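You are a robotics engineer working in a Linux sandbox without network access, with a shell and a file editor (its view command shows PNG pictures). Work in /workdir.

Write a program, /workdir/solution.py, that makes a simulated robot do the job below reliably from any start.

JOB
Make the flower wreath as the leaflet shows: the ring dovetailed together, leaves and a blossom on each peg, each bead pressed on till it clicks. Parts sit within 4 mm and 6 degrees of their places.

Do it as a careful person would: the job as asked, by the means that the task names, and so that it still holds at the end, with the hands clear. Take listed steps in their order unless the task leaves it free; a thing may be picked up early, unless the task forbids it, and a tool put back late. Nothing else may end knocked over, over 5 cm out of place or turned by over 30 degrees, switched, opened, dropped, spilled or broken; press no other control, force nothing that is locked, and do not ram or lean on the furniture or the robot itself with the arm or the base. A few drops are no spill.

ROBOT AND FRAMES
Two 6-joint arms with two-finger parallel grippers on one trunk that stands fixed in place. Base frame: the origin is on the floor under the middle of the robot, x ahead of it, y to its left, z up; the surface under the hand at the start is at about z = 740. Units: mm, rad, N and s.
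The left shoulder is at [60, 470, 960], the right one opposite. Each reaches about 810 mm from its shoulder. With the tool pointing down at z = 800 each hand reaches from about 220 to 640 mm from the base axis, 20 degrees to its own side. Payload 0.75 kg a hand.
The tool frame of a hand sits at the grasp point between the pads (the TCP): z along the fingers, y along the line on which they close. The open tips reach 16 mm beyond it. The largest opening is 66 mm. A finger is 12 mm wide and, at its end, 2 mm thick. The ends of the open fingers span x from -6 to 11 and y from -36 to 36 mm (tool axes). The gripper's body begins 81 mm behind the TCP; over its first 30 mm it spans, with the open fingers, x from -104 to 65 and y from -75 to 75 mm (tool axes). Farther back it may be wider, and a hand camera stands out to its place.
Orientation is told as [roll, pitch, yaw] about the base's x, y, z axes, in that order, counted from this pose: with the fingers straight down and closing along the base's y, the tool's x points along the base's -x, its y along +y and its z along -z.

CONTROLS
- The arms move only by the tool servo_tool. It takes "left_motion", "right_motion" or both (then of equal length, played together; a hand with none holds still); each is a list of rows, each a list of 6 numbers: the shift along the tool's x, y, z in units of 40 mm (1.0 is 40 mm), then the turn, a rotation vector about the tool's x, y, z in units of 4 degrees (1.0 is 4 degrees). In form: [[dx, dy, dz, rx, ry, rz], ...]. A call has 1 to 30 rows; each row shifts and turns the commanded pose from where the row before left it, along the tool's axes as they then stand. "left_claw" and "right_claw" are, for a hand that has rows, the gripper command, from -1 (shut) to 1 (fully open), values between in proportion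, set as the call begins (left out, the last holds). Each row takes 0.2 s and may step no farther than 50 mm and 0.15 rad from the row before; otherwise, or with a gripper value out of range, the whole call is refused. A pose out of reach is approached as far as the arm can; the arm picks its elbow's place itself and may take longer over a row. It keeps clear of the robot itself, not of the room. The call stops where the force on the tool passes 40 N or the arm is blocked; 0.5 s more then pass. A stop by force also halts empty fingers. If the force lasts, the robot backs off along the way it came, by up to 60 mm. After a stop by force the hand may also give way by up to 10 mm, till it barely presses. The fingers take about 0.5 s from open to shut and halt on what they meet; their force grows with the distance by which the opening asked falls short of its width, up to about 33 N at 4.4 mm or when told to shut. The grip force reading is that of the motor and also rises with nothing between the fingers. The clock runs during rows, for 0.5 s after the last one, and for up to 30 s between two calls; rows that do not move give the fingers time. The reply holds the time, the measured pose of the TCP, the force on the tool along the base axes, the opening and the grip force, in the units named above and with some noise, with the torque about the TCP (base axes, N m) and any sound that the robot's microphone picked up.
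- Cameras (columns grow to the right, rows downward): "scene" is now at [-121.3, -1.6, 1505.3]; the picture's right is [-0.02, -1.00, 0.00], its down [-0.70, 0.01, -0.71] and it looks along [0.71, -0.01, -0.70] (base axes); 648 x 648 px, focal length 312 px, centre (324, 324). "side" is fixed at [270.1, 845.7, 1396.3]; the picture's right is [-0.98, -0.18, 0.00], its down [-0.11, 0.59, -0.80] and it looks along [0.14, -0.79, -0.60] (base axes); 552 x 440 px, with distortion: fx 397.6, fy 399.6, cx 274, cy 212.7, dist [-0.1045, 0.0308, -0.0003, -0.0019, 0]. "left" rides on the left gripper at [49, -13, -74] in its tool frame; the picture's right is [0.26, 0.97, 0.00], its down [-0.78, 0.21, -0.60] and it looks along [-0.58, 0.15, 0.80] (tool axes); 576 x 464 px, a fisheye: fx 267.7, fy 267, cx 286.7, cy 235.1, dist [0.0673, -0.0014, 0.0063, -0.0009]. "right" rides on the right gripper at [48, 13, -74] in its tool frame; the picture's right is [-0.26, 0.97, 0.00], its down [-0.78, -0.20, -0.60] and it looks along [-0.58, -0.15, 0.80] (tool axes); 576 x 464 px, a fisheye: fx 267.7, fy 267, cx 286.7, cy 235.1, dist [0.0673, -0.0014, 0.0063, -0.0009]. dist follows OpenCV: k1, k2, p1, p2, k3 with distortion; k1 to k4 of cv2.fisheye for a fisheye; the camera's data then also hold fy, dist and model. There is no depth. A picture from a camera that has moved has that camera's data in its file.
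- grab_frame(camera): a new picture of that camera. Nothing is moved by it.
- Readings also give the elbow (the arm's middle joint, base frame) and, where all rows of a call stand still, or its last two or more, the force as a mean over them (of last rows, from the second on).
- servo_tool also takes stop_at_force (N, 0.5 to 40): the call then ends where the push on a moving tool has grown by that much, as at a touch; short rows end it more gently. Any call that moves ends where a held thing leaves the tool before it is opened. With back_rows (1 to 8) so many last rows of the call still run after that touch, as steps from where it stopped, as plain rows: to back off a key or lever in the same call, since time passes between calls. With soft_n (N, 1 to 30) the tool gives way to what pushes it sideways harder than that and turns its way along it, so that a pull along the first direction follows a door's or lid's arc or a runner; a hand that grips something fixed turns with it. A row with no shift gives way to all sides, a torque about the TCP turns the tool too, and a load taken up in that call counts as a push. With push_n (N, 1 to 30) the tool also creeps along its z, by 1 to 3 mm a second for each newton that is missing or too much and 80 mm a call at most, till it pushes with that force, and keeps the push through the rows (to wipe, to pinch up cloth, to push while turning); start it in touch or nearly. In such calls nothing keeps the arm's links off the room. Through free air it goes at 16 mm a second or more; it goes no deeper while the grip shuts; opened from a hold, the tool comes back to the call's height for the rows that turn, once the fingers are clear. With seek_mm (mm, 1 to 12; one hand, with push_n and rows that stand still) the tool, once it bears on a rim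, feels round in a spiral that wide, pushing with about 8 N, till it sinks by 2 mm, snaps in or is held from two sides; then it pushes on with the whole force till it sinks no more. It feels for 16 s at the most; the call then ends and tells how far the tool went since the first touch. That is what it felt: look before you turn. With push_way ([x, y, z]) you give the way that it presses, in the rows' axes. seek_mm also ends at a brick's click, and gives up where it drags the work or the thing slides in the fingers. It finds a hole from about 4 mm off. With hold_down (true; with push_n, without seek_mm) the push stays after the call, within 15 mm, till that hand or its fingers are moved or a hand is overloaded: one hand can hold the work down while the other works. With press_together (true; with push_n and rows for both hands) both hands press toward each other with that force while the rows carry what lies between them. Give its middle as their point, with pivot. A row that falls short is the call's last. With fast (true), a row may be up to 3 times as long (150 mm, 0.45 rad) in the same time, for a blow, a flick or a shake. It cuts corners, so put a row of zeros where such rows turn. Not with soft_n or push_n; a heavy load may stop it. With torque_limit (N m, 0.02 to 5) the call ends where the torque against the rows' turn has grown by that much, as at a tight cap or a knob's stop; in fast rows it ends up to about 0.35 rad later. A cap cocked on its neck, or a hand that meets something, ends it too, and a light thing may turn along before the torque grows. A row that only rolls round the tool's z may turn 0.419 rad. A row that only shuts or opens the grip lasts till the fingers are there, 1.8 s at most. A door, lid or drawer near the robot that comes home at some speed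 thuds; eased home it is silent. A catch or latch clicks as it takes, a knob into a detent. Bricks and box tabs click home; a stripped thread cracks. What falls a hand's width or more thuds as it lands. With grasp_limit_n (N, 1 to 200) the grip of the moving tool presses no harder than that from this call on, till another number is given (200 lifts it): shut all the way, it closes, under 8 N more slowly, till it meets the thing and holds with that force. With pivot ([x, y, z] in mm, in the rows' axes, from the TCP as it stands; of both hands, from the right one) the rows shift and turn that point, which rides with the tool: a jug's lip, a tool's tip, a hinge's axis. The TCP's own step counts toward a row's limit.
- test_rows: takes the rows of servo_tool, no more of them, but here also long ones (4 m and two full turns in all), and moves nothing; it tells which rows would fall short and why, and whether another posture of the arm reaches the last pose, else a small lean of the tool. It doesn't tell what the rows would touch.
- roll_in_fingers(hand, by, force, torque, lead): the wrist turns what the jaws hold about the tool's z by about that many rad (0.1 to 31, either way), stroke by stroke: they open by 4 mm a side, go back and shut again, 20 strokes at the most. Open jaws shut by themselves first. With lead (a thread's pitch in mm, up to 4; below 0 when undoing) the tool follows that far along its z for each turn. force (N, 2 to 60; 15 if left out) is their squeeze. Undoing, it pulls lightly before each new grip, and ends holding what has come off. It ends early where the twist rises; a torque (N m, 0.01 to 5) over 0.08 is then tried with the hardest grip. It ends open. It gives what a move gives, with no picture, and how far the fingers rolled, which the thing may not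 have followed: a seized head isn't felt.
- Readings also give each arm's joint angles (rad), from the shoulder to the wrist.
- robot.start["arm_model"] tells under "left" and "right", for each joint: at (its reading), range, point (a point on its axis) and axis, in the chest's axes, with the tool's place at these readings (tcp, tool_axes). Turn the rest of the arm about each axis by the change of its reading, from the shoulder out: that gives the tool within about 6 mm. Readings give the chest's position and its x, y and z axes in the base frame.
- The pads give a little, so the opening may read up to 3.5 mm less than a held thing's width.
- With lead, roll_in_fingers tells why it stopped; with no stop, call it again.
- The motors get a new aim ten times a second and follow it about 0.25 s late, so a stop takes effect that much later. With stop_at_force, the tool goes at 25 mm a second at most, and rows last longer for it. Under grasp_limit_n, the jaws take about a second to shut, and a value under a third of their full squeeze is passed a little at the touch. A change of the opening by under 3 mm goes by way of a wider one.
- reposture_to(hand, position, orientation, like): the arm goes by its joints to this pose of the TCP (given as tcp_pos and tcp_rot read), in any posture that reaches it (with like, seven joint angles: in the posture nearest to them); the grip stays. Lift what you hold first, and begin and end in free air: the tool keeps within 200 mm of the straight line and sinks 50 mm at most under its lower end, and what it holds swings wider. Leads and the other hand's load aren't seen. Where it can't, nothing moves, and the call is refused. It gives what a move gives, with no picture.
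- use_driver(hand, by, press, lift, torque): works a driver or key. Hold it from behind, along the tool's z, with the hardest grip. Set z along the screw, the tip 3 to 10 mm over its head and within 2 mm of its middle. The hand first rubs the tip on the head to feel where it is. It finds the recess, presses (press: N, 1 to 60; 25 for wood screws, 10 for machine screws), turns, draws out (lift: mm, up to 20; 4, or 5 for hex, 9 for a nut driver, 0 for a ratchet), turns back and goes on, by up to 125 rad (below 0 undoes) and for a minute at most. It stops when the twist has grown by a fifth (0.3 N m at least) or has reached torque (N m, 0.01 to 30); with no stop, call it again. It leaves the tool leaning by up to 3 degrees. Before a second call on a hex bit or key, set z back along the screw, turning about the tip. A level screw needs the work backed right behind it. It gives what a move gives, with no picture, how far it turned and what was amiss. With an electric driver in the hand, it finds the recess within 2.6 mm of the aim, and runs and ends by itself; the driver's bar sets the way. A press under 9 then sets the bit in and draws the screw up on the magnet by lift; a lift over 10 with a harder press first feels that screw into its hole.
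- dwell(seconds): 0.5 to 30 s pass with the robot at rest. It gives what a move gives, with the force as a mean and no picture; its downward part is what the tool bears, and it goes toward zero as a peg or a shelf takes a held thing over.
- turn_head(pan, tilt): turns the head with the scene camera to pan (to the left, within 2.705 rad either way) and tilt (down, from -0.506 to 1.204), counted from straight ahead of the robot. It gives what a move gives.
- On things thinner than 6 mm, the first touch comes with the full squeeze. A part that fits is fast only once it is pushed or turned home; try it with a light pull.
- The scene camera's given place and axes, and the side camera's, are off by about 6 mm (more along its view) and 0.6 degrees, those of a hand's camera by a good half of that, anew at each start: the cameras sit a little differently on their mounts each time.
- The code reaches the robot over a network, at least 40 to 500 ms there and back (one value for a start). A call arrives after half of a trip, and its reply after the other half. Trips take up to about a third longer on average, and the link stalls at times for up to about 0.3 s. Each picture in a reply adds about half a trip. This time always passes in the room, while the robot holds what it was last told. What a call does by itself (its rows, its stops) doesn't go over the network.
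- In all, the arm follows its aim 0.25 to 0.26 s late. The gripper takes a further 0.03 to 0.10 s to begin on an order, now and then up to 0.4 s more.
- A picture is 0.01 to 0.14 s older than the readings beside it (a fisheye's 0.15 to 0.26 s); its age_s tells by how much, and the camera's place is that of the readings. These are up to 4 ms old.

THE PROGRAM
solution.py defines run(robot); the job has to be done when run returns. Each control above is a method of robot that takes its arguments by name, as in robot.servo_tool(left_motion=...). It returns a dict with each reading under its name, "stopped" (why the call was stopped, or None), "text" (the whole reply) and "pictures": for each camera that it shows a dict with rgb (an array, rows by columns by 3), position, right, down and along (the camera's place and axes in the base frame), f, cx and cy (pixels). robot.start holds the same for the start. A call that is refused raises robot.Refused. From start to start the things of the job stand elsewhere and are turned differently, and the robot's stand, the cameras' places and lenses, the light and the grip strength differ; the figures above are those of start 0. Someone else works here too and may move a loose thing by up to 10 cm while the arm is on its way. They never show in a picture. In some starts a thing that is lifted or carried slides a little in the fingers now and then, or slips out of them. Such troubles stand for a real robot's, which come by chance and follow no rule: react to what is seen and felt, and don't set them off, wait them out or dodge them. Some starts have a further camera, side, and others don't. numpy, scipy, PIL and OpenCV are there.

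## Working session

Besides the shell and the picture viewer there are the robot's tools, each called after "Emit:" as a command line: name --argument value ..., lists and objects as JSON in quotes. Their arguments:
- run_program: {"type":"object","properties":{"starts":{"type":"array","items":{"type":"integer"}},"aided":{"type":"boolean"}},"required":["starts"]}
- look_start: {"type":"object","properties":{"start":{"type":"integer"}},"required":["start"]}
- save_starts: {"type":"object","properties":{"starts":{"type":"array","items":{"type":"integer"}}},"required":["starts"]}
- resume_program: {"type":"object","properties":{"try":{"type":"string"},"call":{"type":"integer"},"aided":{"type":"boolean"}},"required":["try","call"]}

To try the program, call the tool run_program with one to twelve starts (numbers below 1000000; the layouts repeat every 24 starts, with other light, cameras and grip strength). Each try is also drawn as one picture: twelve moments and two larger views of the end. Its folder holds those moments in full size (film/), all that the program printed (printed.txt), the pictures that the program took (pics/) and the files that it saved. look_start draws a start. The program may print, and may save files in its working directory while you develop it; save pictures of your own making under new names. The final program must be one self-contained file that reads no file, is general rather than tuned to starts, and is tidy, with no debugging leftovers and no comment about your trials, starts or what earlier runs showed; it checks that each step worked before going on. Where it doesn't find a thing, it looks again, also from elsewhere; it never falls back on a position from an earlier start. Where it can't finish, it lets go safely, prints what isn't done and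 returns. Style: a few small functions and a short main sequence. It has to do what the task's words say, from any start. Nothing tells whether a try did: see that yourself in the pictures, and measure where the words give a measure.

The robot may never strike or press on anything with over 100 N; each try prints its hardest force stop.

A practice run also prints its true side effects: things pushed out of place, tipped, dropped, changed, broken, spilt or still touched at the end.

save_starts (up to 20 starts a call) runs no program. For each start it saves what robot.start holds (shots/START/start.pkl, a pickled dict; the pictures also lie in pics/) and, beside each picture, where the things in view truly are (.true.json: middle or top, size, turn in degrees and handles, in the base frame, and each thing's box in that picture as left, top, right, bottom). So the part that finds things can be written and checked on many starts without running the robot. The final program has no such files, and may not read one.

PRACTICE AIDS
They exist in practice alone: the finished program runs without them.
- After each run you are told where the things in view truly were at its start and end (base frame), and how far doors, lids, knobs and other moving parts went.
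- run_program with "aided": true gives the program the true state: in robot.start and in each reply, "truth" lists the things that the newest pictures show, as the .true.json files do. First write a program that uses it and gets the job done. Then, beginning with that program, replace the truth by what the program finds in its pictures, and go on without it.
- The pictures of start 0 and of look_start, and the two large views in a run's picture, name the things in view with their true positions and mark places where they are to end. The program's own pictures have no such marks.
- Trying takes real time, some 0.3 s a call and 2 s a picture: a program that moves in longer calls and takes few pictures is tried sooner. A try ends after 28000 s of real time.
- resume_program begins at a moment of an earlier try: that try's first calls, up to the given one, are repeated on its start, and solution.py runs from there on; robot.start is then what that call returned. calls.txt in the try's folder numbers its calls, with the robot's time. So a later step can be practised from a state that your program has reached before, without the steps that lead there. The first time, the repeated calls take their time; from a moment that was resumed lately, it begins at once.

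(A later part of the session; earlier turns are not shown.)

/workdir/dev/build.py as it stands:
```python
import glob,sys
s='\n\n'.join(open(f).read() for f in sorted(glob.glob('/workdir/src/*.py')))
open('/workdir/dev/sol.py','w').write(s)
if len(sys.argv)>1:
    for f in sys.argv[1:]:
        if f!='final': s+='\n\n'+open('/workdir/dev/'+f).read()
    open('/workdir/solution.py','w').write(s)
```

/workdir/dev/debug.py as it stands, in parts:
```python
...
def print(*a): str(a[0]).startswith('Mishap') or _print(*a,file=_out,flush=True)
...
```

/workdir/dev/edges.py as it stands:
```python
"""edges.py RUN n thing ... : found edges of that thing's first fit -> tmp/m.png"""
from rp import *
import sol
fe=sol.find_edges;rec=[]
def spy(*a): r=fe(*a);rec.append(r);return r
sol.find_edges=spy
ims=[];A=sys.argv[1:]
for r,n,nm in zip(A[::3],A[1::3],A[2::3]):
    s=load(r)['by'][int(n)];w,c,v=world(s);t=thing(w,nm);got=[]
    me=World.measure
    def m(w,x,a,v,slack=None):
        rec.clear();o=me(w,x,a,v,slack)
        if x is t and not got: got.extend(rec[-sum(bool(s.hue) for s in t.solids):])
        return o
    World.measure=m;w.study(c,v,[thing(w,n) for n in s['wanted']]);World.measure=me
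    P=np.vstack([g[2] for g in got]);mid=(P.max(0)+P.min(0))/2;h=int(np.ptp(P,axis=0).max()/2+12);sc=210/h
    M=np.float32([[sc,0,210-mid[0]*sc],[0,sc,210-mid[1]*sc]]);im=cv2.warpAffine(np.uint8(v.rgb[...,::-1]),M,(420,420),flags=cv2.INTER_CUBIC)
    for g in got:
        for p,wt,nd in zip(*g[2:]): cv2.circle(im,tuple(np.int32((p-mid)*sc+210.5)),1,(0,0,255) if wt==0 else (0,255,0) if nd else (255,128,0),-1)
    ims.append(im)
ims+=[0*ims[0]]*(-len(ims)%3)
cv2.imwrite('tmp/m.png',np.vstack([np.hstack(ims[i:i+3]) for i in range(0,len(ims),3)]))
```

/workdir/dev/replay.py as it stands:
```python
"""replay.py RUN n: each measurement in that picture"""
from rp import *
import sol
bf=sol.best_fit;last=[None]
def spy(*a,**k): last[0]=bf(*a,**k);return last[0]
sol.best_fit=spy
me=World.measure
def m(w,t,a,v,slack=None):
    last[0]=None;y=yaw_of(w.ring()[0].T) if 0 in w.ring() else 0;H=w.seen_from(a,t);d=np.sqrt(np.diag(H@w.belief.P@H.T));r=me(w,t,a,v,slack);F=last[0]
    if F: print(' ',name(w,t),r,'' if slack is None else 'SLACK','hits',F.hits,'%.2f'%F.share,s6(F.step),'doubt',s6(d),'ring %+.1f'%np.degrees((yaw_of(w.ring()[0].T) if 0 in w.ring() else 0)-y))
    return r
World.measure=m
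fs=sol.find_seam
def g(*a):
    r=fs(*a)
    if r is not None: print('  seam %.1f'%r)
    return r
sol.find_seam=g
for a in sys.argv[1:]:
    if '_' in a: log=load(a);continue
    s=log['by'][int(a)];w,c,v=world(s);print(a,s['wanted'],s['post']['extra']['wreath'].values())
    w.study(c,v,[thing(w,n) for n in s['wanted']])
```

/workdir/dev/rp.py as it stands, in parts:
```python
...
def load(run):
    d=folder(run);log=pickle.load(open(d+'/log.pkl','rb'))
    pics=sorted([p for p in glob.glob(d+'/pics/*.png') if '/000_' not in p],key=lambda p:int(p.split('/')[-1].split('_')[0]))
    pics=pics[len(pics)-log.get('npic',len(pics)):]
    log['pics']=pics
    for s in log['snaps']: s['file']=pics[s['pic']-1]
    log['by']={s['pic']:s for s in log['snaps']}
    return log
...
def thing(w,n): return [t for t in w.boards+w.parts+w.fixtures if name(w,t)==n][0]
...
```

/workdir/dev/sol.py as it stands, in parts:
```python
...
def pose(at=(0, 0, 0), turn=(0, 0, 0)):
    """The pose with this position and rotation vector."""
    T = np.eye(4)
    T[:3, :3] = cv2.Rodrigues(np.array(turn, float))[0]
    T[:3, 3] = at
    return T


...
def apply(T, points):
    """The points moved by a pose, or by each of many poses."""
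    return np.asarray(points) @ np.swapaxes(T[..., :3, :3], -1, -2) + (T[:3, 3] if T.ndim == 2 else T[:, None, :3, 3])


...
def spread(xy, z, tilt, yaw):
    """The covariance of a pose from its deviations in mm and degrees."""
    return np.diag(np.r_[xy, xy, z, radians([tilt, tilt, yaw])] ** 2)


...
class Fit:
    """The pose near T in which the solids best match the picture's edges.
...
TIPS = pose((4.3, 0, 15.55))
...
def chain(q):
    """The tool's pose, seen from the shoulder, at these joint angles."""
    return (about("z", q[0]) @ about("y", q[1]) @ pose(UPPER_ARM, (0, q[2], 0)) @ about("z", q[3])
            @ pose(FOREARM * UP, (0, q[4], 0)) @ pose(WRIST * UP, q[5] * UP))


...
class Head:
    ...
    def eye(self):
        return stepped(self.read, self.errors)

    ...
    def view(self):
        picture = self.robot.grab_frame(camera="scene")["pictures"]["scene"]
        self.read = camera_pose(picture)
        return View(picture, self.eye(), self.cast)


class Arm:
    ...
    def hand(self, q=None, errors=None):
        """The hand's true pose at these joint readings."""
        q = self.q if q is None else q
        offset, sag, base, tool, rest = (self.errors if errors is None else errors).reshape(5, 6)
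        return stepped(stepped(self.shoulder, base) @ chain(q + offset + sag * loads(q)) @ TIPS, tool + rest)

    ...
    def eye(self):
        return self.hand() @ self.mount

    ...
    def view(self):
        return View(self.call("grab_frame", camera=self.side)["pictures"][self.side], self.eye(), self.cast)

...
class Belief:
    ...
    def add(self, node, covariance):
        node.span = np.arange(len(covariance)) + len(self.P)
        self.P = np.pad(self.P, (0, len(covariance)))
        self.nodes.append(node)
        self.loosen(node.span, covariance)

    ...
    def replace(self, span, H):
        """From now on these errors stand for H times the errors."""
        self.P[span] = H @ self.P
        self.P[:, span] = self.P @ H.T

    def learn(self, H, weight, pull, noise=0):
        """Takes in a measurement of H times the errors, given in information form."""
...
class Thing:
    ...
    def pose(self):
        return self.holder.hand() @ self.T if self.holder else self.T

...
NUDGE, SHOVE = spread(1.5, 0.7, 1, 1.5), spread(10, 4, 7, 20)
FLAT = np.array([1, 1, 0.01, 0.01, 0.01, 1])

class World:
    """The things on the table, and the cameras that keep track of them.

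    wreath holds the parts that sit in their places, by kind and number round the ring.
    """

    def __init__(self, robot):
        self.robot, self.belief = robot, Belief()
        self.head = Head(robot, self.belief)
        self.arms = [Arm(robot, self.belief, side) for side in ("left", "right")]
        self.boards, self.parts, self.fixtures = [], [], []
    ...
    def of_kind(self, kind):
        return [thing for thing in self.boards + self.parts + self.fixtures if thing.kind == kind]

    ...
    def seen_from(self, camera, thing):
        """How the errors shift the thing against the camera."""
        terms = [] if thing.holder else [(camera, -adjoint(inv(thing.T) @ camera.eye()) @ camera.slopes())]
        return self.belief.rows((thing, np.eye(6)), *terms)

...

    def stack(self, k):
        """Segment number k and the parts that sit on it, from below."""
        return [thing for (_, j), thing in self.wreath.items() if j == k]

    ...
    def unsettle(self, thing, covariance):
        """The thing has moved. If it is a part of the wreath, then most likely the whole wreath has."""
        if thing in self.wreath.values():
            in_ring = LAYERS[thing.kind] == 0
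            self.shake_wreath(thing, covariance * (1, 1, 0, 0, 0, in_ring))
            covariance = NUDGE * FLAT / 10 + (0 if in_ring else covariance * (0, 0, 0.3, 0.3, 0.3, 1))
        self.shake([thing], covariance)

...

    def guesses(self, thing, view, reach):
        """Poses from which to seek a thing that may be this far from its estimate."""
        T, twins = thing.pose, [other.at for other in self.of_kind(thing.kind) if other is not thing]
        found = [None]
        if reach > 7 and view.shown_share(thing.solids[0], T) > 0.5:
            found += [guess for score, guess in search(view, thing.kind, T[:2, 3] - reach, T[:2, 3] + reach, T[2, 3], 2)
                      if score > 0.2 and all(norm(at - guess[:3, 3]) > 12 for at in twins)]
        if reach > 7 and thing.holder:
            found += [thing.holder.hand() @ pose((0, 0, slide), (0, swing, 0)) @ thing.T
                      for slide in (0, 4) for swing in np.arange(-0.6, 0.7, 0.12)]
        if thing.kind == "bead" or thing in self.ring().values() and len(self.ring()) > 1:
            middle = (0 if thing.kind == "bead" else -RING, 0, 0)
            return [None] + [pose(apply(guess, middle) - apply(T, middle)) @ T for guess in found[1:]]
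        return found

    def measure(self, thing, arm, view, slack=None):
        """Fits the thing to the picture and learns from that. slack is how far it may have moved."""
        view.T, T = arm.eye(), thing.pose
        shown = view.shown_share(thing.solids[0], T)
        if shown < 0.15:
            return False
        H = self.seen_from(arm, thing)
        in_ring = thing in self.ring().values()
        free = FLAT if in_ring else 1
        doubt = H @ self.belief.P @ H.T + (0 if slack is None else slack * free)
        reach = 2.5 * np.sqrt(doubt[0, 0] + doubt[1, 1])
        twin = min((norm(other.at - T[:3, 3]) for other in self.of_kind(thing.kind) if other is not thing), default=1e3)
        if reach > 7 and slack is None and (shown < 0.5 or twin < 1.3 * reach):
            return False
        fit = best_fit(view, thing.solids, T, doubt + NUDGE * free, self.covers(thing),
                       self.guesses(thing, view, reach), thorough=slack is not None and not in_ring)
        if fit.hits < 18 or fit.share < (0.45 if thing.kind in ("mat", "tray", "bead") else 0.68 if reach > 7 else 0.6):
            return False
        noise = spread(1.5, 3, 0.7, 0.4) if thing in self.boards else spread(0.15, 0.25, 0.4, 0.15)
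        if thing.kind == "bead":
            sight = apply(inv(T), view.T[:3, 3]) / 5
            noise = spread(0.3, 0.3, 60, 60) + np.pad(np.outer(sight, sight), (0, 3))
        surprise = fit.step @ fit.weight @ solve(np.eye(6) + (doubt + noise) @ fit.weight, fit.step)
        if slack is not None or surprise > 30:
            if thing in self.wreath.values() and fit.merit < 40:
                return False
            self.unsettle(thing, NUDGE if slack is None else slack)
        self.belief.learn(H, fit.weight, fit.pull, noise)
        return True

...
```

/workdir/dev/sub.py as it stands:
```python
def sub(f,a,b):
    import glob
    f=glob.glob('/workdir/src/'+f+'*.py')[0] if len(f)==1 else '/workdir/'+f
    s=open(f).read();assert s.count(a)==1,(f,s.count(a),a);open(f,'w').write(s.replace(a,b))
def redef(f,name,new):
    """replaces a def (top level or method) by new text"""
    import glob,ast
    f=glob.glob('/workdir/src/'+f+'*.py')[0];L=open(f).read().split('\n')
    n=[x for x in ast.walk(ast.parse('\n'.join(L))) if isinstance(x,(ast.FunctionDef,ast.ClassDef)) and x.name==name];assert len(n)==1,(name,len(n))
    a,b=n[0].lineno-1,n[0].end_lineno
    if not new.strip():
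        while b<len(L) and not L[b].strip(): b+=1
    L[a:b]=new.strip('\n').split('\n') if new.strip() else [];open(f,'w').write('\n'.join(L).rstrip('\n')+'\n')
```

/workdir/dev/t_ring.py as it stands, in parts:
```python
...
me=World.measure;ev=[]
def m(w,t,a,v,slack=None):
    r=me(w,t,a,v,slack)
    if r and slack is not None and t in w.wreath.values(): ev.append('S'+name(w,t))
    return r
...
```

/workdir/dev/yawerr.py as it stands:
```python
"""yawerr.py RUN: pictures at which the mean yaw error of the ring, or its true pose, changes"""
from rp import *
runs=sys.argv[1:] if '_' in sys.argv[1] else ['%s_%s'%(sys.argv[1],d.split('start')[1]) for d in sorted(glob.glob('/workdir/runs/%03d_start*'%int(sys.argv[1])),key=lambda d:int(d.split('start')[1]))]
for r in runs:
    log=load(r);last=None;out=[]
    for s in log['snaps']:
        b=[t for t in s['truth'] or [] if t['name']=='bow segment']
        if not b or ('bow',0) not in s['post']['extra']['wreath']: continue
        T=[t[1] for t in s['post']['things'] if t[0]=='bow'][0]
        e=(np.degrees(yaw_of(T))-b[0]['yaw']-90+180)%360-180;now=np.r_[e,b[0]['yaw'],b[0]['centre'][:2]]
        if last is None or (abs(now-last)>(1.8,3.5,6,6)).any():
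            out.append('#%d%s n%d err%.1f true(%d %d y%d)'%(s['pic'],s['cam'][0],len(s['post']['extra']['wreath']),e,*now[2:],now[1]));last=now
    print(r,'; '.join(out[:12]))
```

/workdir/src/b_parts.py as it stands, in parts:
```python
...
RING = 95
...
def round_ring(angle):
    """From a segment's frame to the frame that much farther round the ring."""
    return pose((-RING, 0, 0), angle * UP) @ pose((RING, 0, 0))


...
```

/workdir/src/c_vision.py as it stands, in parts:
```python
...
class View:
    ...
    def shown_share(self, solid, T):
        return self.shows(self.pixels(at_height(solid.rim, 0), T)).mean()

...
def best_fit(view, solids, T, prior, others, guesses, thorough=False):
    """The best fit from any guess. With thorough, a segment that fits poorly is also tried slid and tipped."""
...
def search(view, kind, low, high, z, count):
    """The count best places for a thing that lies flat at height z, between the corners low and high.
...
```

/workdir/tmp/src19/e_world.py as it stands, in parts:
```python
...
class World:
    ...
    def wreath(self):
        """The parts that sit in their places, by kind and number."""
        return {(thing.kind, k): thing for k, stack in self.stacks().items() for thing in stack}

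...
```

View /workdir/tmp/m.png

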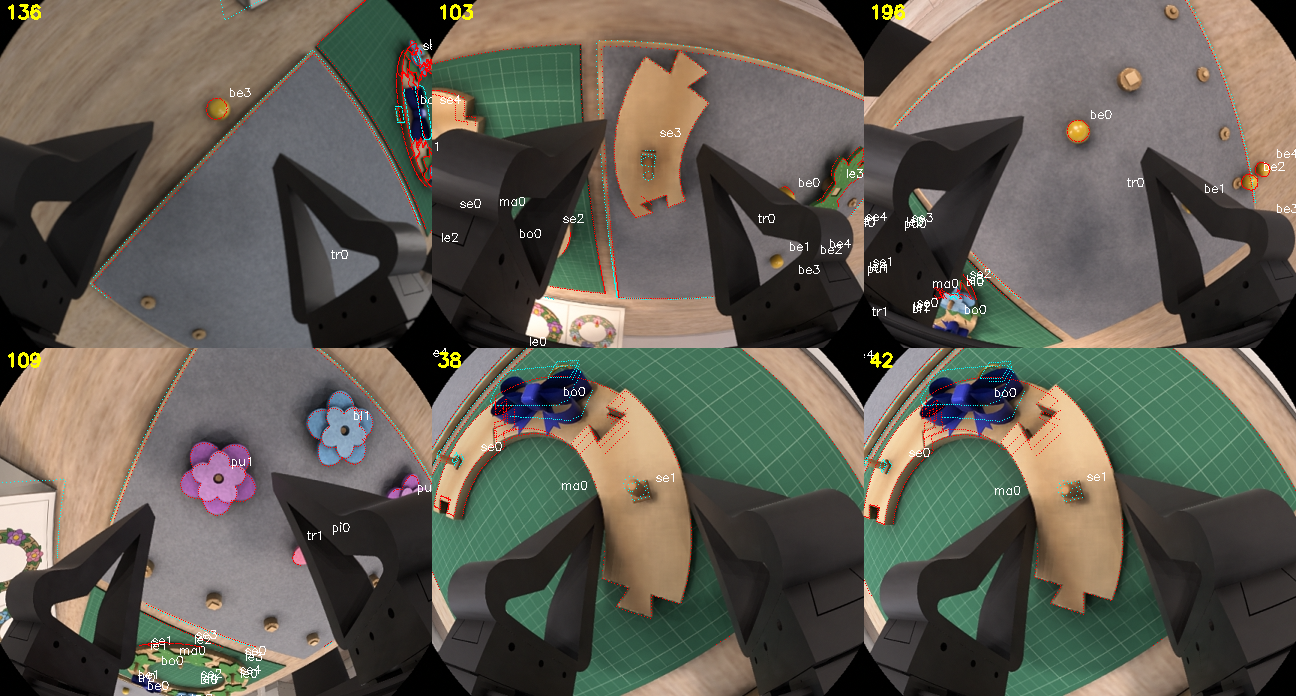

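```bash
cd /workdir && cat > dev/e1.py <<'E'
from sub import *
redef('e','guesses','''
    def guesses(self, thing, view, reach):
        """Poses from which to seek a thing that may be this far from its estimate."""
        T, twins = thing.pose, [other.at for other in self.of_kind(thing.kind) if other is not thing]
        found, joined = [], self.neighbours(thing)
        if reach > 7 and view.shown_share(thing.solids[0], T) > 0.5:
            places = search(view, thing.kind, T[:2, 3] - reach, T[:2, 3] + reach, T[2, 3], 2)
            found = [place for score, place in places if score > 0.2 and all(norm(at - place[:3, 3]) > 12 for at in twins)]
        if reach > 7 and thing.holder:
            found += [thing.holder.hand() @ pose((0, 0, slide), (0, swing, 0)) @ thing.T
                      for slide in (0, 4) for swing in np.arange(-0.6, 0.7, 0.12)]
        if joined or thing.kind == "bead":
            middle = (-RING * bool(joined), 0, 0)
            found = [pose(apply(place, middle) - apply(T, middle)) @ T for place in found]
        if len(joined) == 1:
            found += [T @ round_ring(angle) for angle in (-0.1, -0.05, 0.05, 0.1)]
        return [None] + found

    def fit(self, thing, view, doubt, slack):
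        """The thing's best match in the picture. A part of the wreath counts as moved only on clear evidence."""
        T, covers, in_ring = thing.pose, self.covers(thing), thing in self.ring().values()
        free = FLAT if in_ring else 1
        guesses = self.guesses(thing, view, reach_of(doubt + slack))
        fit = best_fit(view, thing.solids, T, doubt + (NUDGE + slack) * free, covers, guesses, slack.any() and not in_ring)
        if thing in self.wreath.values():
            still = Fit(view, thing.solids, T, doubt + NUDGE * free / 20, covers)
            return fit if fit.merit > max(40, 1.1 * still.merit + 10) else still
        return fit
''')
redef('e','measure','''
    def measure(self, thing, arm, view, slack=0 * NUDGE):
        """Fits the thing to the picture and learns from that. slack is how far it may have moved."""
        view.T, T = arm.eye(), thing.pose
        shown = view.shown_share(thing.solids[0], T)
        if shown < 0.15:
            return False
        H = self.seen_from(arm, thing)
        doubt = H @ self.belief.P @ H.T
        reach = reach_of(doubt + slack)
        twin = min((norm(other.at - T[:3, 3]) for other in self.of_kind(thing.kind) if other is not thing), default=1e3)
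        if reach > 7 and not slack.any() and (shown < 0.5 or twin < 1.3 * reach):
            return False
        fit = self.fit(thing, view, doubt, slack)
        if fit.hits < 18 or fit.share < (0.45 if thing.kind in ("mat", "tray", "bead") else 0.68 if reach > 7 else 0.6):
            return False
        noise = spread(1.5, 3, 0.7, 0.4) if thing in self.boards else spread(0.15, 0.25, 0.4, 0.15)
        sight = apply(inv(T), view.T[:3, 3])
        if thing.kind == "bead":
            noise = spread(0.3, 0.3, 60, 60) + np.pad(np.outer(sight, sight) / 25, (0, 3))
        elif thing in self.parts:
            noise *= max(1, norm(sight) / 130) ** 4
        if fit.step @ fit.weight @ solve(np.eye(6) + (doubt + noise) @ fit.weight, fit.step) > 30:
            if thing in self.wreath.values() and fit.merit < 40:
                return False
            self.unsettle(thing, NUDGE + slack)
        self.belief.learn(H, fit.weight, fit.pull, noise)
        return True
''')
sub('e','''    def stack(self, k):''','''    def neighbours(self, thing):
        """The segments that are dovetailed to the thing."""
        ring = self.ring()
        return [ring[j % 6] for k in ring if ring[k] is thing for j in (k - 1, k + 1) if j % 6 in ring]

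    def stack(self, k):''')
sub('e','''

class World:''','''

def reach_of(covariance):
    return 2.5 * np.sqrt(covariance[0, 0] + covariance[1, 1])


class World:''')
for f in 'replay','t_ring','edges':
    p='/workdir/dev/%s.py'%f;s=open(p).read().replace('slack=None','slack=0*NUDGE').replace('slack is not None','slack.any()').replace('slack is None','not slack.any()');open(p,'w').write(s)
E
python3 dev/e1.py && python3 dev/build.py && (python3 dev/t_ring.py 20_1 20_3 20_4 20_0 > tmp/a.txt 2>&1 &  python3 dev/t_ring.py 20_8 20_11 20_9 20_5 20_10 > tmp/b.txt 2>&1; wait); cat tmp/a.txt tmp/b.txt
```

```text
20_1 165 seams in 109 0.29s 1 #65 +1.2 [-1.]use2
20_3 134 seams in 67 0.30s 3 #116 -1.1 [ 0.1 -1.9]; #136 +0.0 []NONE; #139 +5.4 [0.  0.9]
20_4 208 seams in 125 0.29s 6 #35 +1.6 [2.6]; #80 +2.5 []use2; #100 -3.0 []use4; #103 -0.0 []NONE; #112 +2.4 [6.6]use2; #196 +0.0 []NONE
20_0 258 seams in 76 0.30s 53 #82 -0.9 []; #106 +1.2 []use2; #112 +2.0 []use2use1; #116 +1.0 []use2; #120 +1.2 []use2; #121 +4.3 [0.2]use3; #122 +5.2 [-0.7]use3; #123 +4.6 [7.6]; #124 +4.7 [7.8]
20_8 136 seams in 88 0.28s 2 #145 +1.2 [-0.6 -1.2  2. ]; #146 +1.1 [ 0.8 -0.6  0.2  1.9]
20_11 139 seams in 73 0.28s 1 #46 +1.6 [2.]
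20_9 157 seams in 54 0.52s 6 #36 -1.6 [0.7]; #37 +1.1 [0.8]; #97 -3.7 [-0.4 -0.3  0.3]ule4ule0; #111 +9.1 [ 2.8 -2.9  0.5]ubl0; #113 +2.4 [3.4]ule3; #120 -1.3 []ule3use0use1
20_5 97 seams in 2 0.20s 6 #36 +1.3 []; #37 +2.8 []use0; #38 +1.1 []; #59 +1.6 []ubo0; #115 -0.1 []Sse0; #117 -0.0 []NONE
20_10 149 seams in 45 0.24s 3 #96 +1.3 [2.2]; #111 +1.3 []use3ule4; #112 +1.3 []use3ule4
```

```bash
cd /workdir && python3 dev/yawerr.py 20_4 20_5 | cut -c1-400; python3 dev/replay.py 20_4 80 100 20_5 59 | cut -c1-150 | grep -v "hits 0 \|  ma\|  tr\|  le\|  be"; python3 dev/edges.py 20_4 80 se2 20_4 100 se4 20_5 59 bo0
```

```text
20_4 #24l n1 err0.7 true(492 -34 y-90); #64l n4 err-1.1 true(494 -32 y-88); #67l n4 err1.0 true(494 -33 y-88); #83l n5 err0.6 true(498 -40 y-88); #112l n5 err-2.3 true(496 -38 y-87); #113l n5 err-0.4 true(496 -38 y-87)
20_5 #20l n1 err0.4 true(526 115 y-51); #35r n2 err-4.8 true(529 114 y-51); #64r n2 err-4.5 true(530 122 y-48); #91r n2 err-4.3 true(531 129 y-47); #111l n2 err-1.3 true(531 131 y-46); #115l n2 err0.9 true(531 131 y-46); #117l n2 err-1.6 true(531 131 y-46); #121r n2 err0.2 true(531 131 y-46)
80 ['se3'] dict_values(['bo0', 'se2', 'se0', 'se1', 'se4'])
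  se3 True  hits 80 0.95 [-0.02 0.38 -0.46|0.12 0.81 -0.19] doubt [0.24 0.24 0.37|1.56 1.62 0.33] ring -0.0
  se2 True  hits 75 0.96 [-5.52 -2.36 0.05|-0.11 0.00 3.72] doubt [1.17 1.08 0.55|0.20 0.20 0.61] ring +3.2
  se4 True  hits 21 0.81 [2.85 -5.66 -0.12|-0.03 0.03 2.31] doubt [1.21 2.11 0.54|0.21 0.21 1.12] ring -1.4
  bo0 True  hits 88 1.00 [3.25 -0.12 0.01|-0.08 0.01 0.10] doubt [0.63 1.18 0.40|0.18 0.19 0.63] ring -0.3
  se0 True  hits 80 0.94 [-1.69 2.05 -0.29|0.11 0.12 -2.91] doubt [0.72 1.01 0.50|0.28 0.28 0.72] ring +0.3
100 ['se3'] dict_values(['bo0', 'se2', 'se0', 'se1', 'se4'])
  se3 True  hits 127 0.82 [-0.16 -0.10 -0.05|0.36 0.81 -0.03] doubt [0.10 0.11 0.17|0.32 0.44 0.11] ring -0.0
  se4 True  hits 63 0.92 [0.13 -7.68 -1.64|0.24 0.36 -4.20] doubt [1.45 1.05 1.37|0.41 0.57 0.43] ring -2.9
59 ['se1'] dict_values(['bo0', 'se0'])
  se1 True  hits 198 0.96 [0.17 -0.15 0.12|0.01 0.19 -0.02] doubt [0.54 0.53 0.55|0.23 0.21 0.18] ring +0.0
  bo0 True  hits 92 0.60 [-5.31 -2.41 1.58|-0.24 -1.37 1.37] doubt [0.73 0.73 0.59|0.22 0.28 0.56] ring +2.2
  se0 True  hits 44 0.67 [3.82 -1.30 -0.38|-0.02 0.25 -0.13] doubt [1.36 1.03 0.56|0.22 0.19 0.88] ring -0.3
```

View /workdir/tmp/m.png

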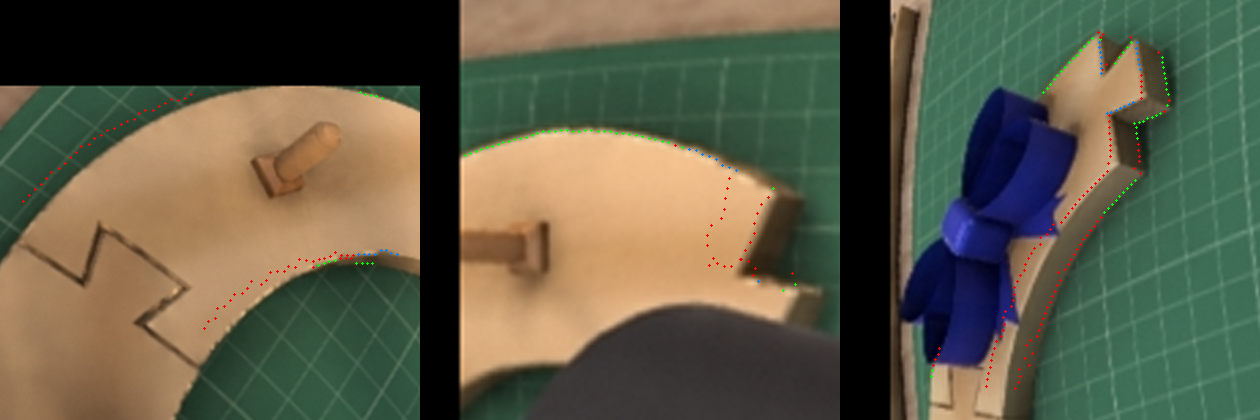

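```bash
cd /workdir && for s in 1 3 8 9 10 11; do echo "== $s"; awk '/STEP segment/{n++} /STEP leaf/{exit} n>=5' runs/020_start$s/log.txt | grep "rel \|ENGAGED\|PUT\|PICK\|TROUB" | sed 's/ *rel //;s/ j3.*//;s/call [0-9]* //;s/ (.*lean/ lean/;s/ to (.*//;s/^ *//' | tr '\n' ' ' | cut -c1-1150; echo; done
```

```text
== 1
402 PICK se4 left cost 1.1 w42 lean 11 at [ -1.7 -18.1   3.5] 441[0.9 0.8 5.6|-1.1 0.5 0.0] 441  ENGAGED 454[1.5 -2.0 9.8|1.6 0.1 -1.2] 455[1.0 -1.8 15.1|1.4 -0.2 -1.0] 464[0.5 -0.9 12.3|3.2 0.1 -1.4] 466[-0.4 0.1 18.2|3.1 0.3 -1.6] 474[-1.9 -0.3 12.9|3.4 0.4 -1.7] 476[-1.2 -0.9 14.5|3.1 -0.1 -1.4] 481[-3.6 1.6 13.8|3.7 0.2 -0.0] 483[-2.7 2.3 16.6|3.4 -0.3 0.3] 489[-2.2 2.0 13.5|3.4 0.2 0.3] 491[-2.9 3.5 18.8|3.6 0.5 -0.2] 498[-3.4 4.2 12.7|3.0 0.2 0.6] 499[-3.8 4.8 15.3|3.0 0.2 0.5] 511[-1.6 2.4 10.6|1.8 0.6 1.2] 512[-1.1 3.1 15.5|1.9 0.7 0.9] 519[-0.8 1.6 4.6|-1.8 0.9 0.1] 519  ENGAGED 526 PUT se4 (356.4 79.3 743.0 y161.4 t0.0) 1[1.1 0.4 -0.4|-0.0 -0.1 -0.3] 3[1.4 -1.4 -0.1|0.0 0.1 0.4] 

== 3
434 PICK se4 left cost 2.8 w42 lean -7 at [-1.7 18.1  3.5] 466[-1.0 -1.5 10.5|-4.5 -0.5 0.3] 468[-0.2 -1.7 13.7|-4.7 -0.5 0.4] 474[0.6 -1.7 4.6|-8.1 -1.1 -0.1] 474  ENGAGED 482[-1.3 -2.3 6.9|0.1 0.8 -1.0] 486[0.2 -2.1 5.0|1.2 0.2 0.1] 486  ENGAGED 492 PUT se4 (418.4 89.4 743.1 y112.6 t0.0) 0[0.0 1.5 0.1|0.1 0.2 0.8] 2[0.4 -0.7 -0.3|0.2 0.0 0.5] 

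== 8
442 PICK se1 left cost 2.5 w42 lean 31 at [0.  0.  4.2] 483[-1.6 0.7 9.3|2.8 0.2 0.1] 484[-1.4 -0.2 13.0|2.6 0.3 -0.1] 492[0.0 0.5 4.0|3.1 0.4 0.2] 492  ENGAGED 498 PUT se1 (403.0 -0.6 743.0 y159.7 t0.1) 3[1.0 0.9 -0.3|-0.1 0.1 -0.1] 5[0.6 -1.6 -0.1|0.0 0.0 -0.5] 

== 9
475 PICK se2 left cost 3.8 w42 lean 37 at [ -6.9 -35.6   4.5] 514 PUT se2 (502.8 324.9 749.9 y179.9 t0.0) 514 PICK se2 left cost 1.2 w42 lean 11 at [ -1.7 -18.1   3.5] 547[-0.3 1.4 11.8|-9.2 2.6 -0.6] 549[0.7 1.8 14.1|-9.1 2.2 -1.1] 553[1.2 2.2 3.0|-3.5 -0.3 0.2] 553  ENGAGED 560 PUT se2 (397.0 88.7 742.9 y120.7 t0.0) 0[-0.5 0.8 -0.4|-0.0 -0.0 0.4] 2[0.2 -1.9 0.2|-0.1 0.1 -0.2] 

== 10
441 PICK se2 left cost 1.9 w42 lean -0 at [0. 0. 3.] 470[0.3 -0.8 7.2|2.3 0.5 -0.4] 473[0.6 -0.7 0.3|1.6 -0.0 -0.5] 473  ENGAGED 481 PUT se2 (405.4 91.5 742.9 y119.4 t0.0) 2[0.0 1.2 -0.1|0.0 0.1 1.0] 4[0.4 -1.0 -0.3|0.0 0.1 0.3] 

== 11
445 PICK se3 left cost 1.3 w42 lean 21 at [0.  0.  3.9] 483[-0.5 -0.1 8.3|2.8 0.7 0.5] 484[0.0 -0.5 15.7|3.1 0.9 0.5] 489[-0.6 0.4 7.7|3.0 0.2 0.7] 492[-0.6 0.9 7.9|2.9 0.5 0.0] 494[0.9 -0.5 16.1|2.9 0.3 -0.3] 498[-0.7 0.6 8.3|3.3 0.8 -0.2] 500[-0.5 -0.3 13.1|3.1 0.4 0.0] 505[0.1 0.2 4.9|0.8 0.4 0.3] 505  ENGAGED 511[-1.6 -1.9 8.3|-1.2 0.1 -1.1] 514[-1.2 -2.0 14.8|-1.1 -0.2 -0.7] 523[-1.7 -2.0 1.4|2.6 0.9 -0.5] 523  ENGAGED 530 PUT se3 (368.6 49.1 742.8 y149.2 t0.1) 1[1.5 0.2 -0.4|-0.1 0.2 -0.9] 3[0.8 -0.6 0.3|-0.2 -0.1 0.6] 
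```

```bash
cd /workdir; grep -l "robot's body" runs/*/log.txt; cat > dev/t_body.py <<'E'
from rp import *
pts=np.array([(-112,0,-115),(-112,28,-115),(-112,-28,-115),(75,0,-90),(0,0,-215),(0,75,-100),(0,-75,-100)])
def P(side,q): return apply(pose((60,470 if side=='left' else -470,960))@chain(q)@TIPS,pts)
rows=[]
for d in sorted(glob.glob('runs/01[89]_*/log.pkl')+glob.glob('runs/02*/log.pkl')):
    log=pickle.load(open(d,'rb'));bad=[float(l.split()[0]) for l in open(d[:-3]+'txt') if "robot's body" in l]
    for m in log['moves']:
        p=P(m['side'],m['c']);i=p[:,0].argmin();rows.append((p[i,0],d[5:16],m['side'][0],i,p[i].round()))
    for t in bad[:2]:
        m=[m for m in log['moves'] if m['t']<t-1][-1];print('BAD',d[5:16],t,m['t'],m['side'],P(m['side'],m['c']).round().tolist()[:5])
rows.sort(key=lambda r:r[0]);seen=set()
for r in rows:
    k=(r[1],r[2],r[3],r[4][2]//25)
    if k not in seen and r[0]<232 and r[4][2]<900: seen.add(k);print(*r[1:])
E
python3 dev/t_body.py | head -40
```

```text
runs/018_start13/log.txt
runs/020_start5/log.txt
BAD 018_start13 180.0 168.8 left [[165.0, -43.0, 877.0], [159.0, -70.0, 878.0], [170.0, -15.0, 877.0], [342.0, -76.0, 932.0], [224.0, -52.0, 1015.0]]
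BAD 018_start13 189.0 184.9 left [[165.0, -42.0, 881.0], [160.0, -69.0, 883.0], [170.0, -14.0, 880.0], [344.0, -72.0, 934.0], [227.0, -47.0, 1018.0]]
BAD 020_start5/ 890.0 880.3 right [[194.0, 36.0, 839.0], [188.0, 8.0, 839.0], [199.0, 63.0, 840.0], [355.0, 1.0, 930.0], [223.0, 26.0, 986.0]]
BAD 020_start5/ 897.0 893.6 right [[198.0, 37.0, 859.0], [192.0, 10.0, 858.0], [204.0, 64.0, 861.0], [358.0, -3.0, 951.0], [225.0, 22.0, 1006.0]]
018_start13 l 1 [158. -71. 889.]
018_start13 r 1 [186. -53. 847.]
018_start13 r 1 [187. -50. 857.]
020_start5/ r 1 [188.  12. 850.]
020_start5/ r 1 [188.   8. 839.]
018_start13 r 1 [190. -47. 899.]
020_start3/ r 2 [191.  17. 815.]
020_start3/ r 2 [192.  20. 875.]
020_start3/ r 2 [193.  17. 835.]
020_start4/ l 1 [193. -71. 804.]
020_start3/ r 2 [193.  22. 860.]
020_start4/ l 1 [195. -69. 834.]
020_start4/ l 1 [196. -72. 857.]
020_start4/ l 1 [196. -72. 877.]
020_start4/ l 2 [199.   4. 805.]
018_start12 r 2 [200.  -4. 814.]
018_start12 r 2 [200.  -4. 827.]
018_start12 r 2 [201.   2. 896.]
020_start4/ l 2 [201.   1. 826.]
020_start11 r 1 [202.   5. 855.]
020_start11 r 1 [204.   7. 842.]
020_start11 r 1 [205.   6. 817.]
020_start4/ l 2 [206.  -8. 877.]
020_start11 r 1 [206.   5. 798.]
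018_start12 r 2 [206.   3. 869.]
020_start5/ l 1 [213.  18. 860.]
020_start3/ l 2 [213.   7. 899.]
020_start4/ r 2 [214. -14. 863.]
020_start3/ l 2 [215.  14. 844.]
020_start4/ r 2 [216. -12. 890.]
020_start4/ r 2 [216. -11. 843.]
020_start4/ l 2 [218.  28. 869.]
019_start0/ l 2 [218. 135. 852.]
020_start4/ l 5 [219.  -7. 863.]
019_start0/ l 2 [219. 134. 810.]
018_start8/ l 1 [220. -15. 895.]
```

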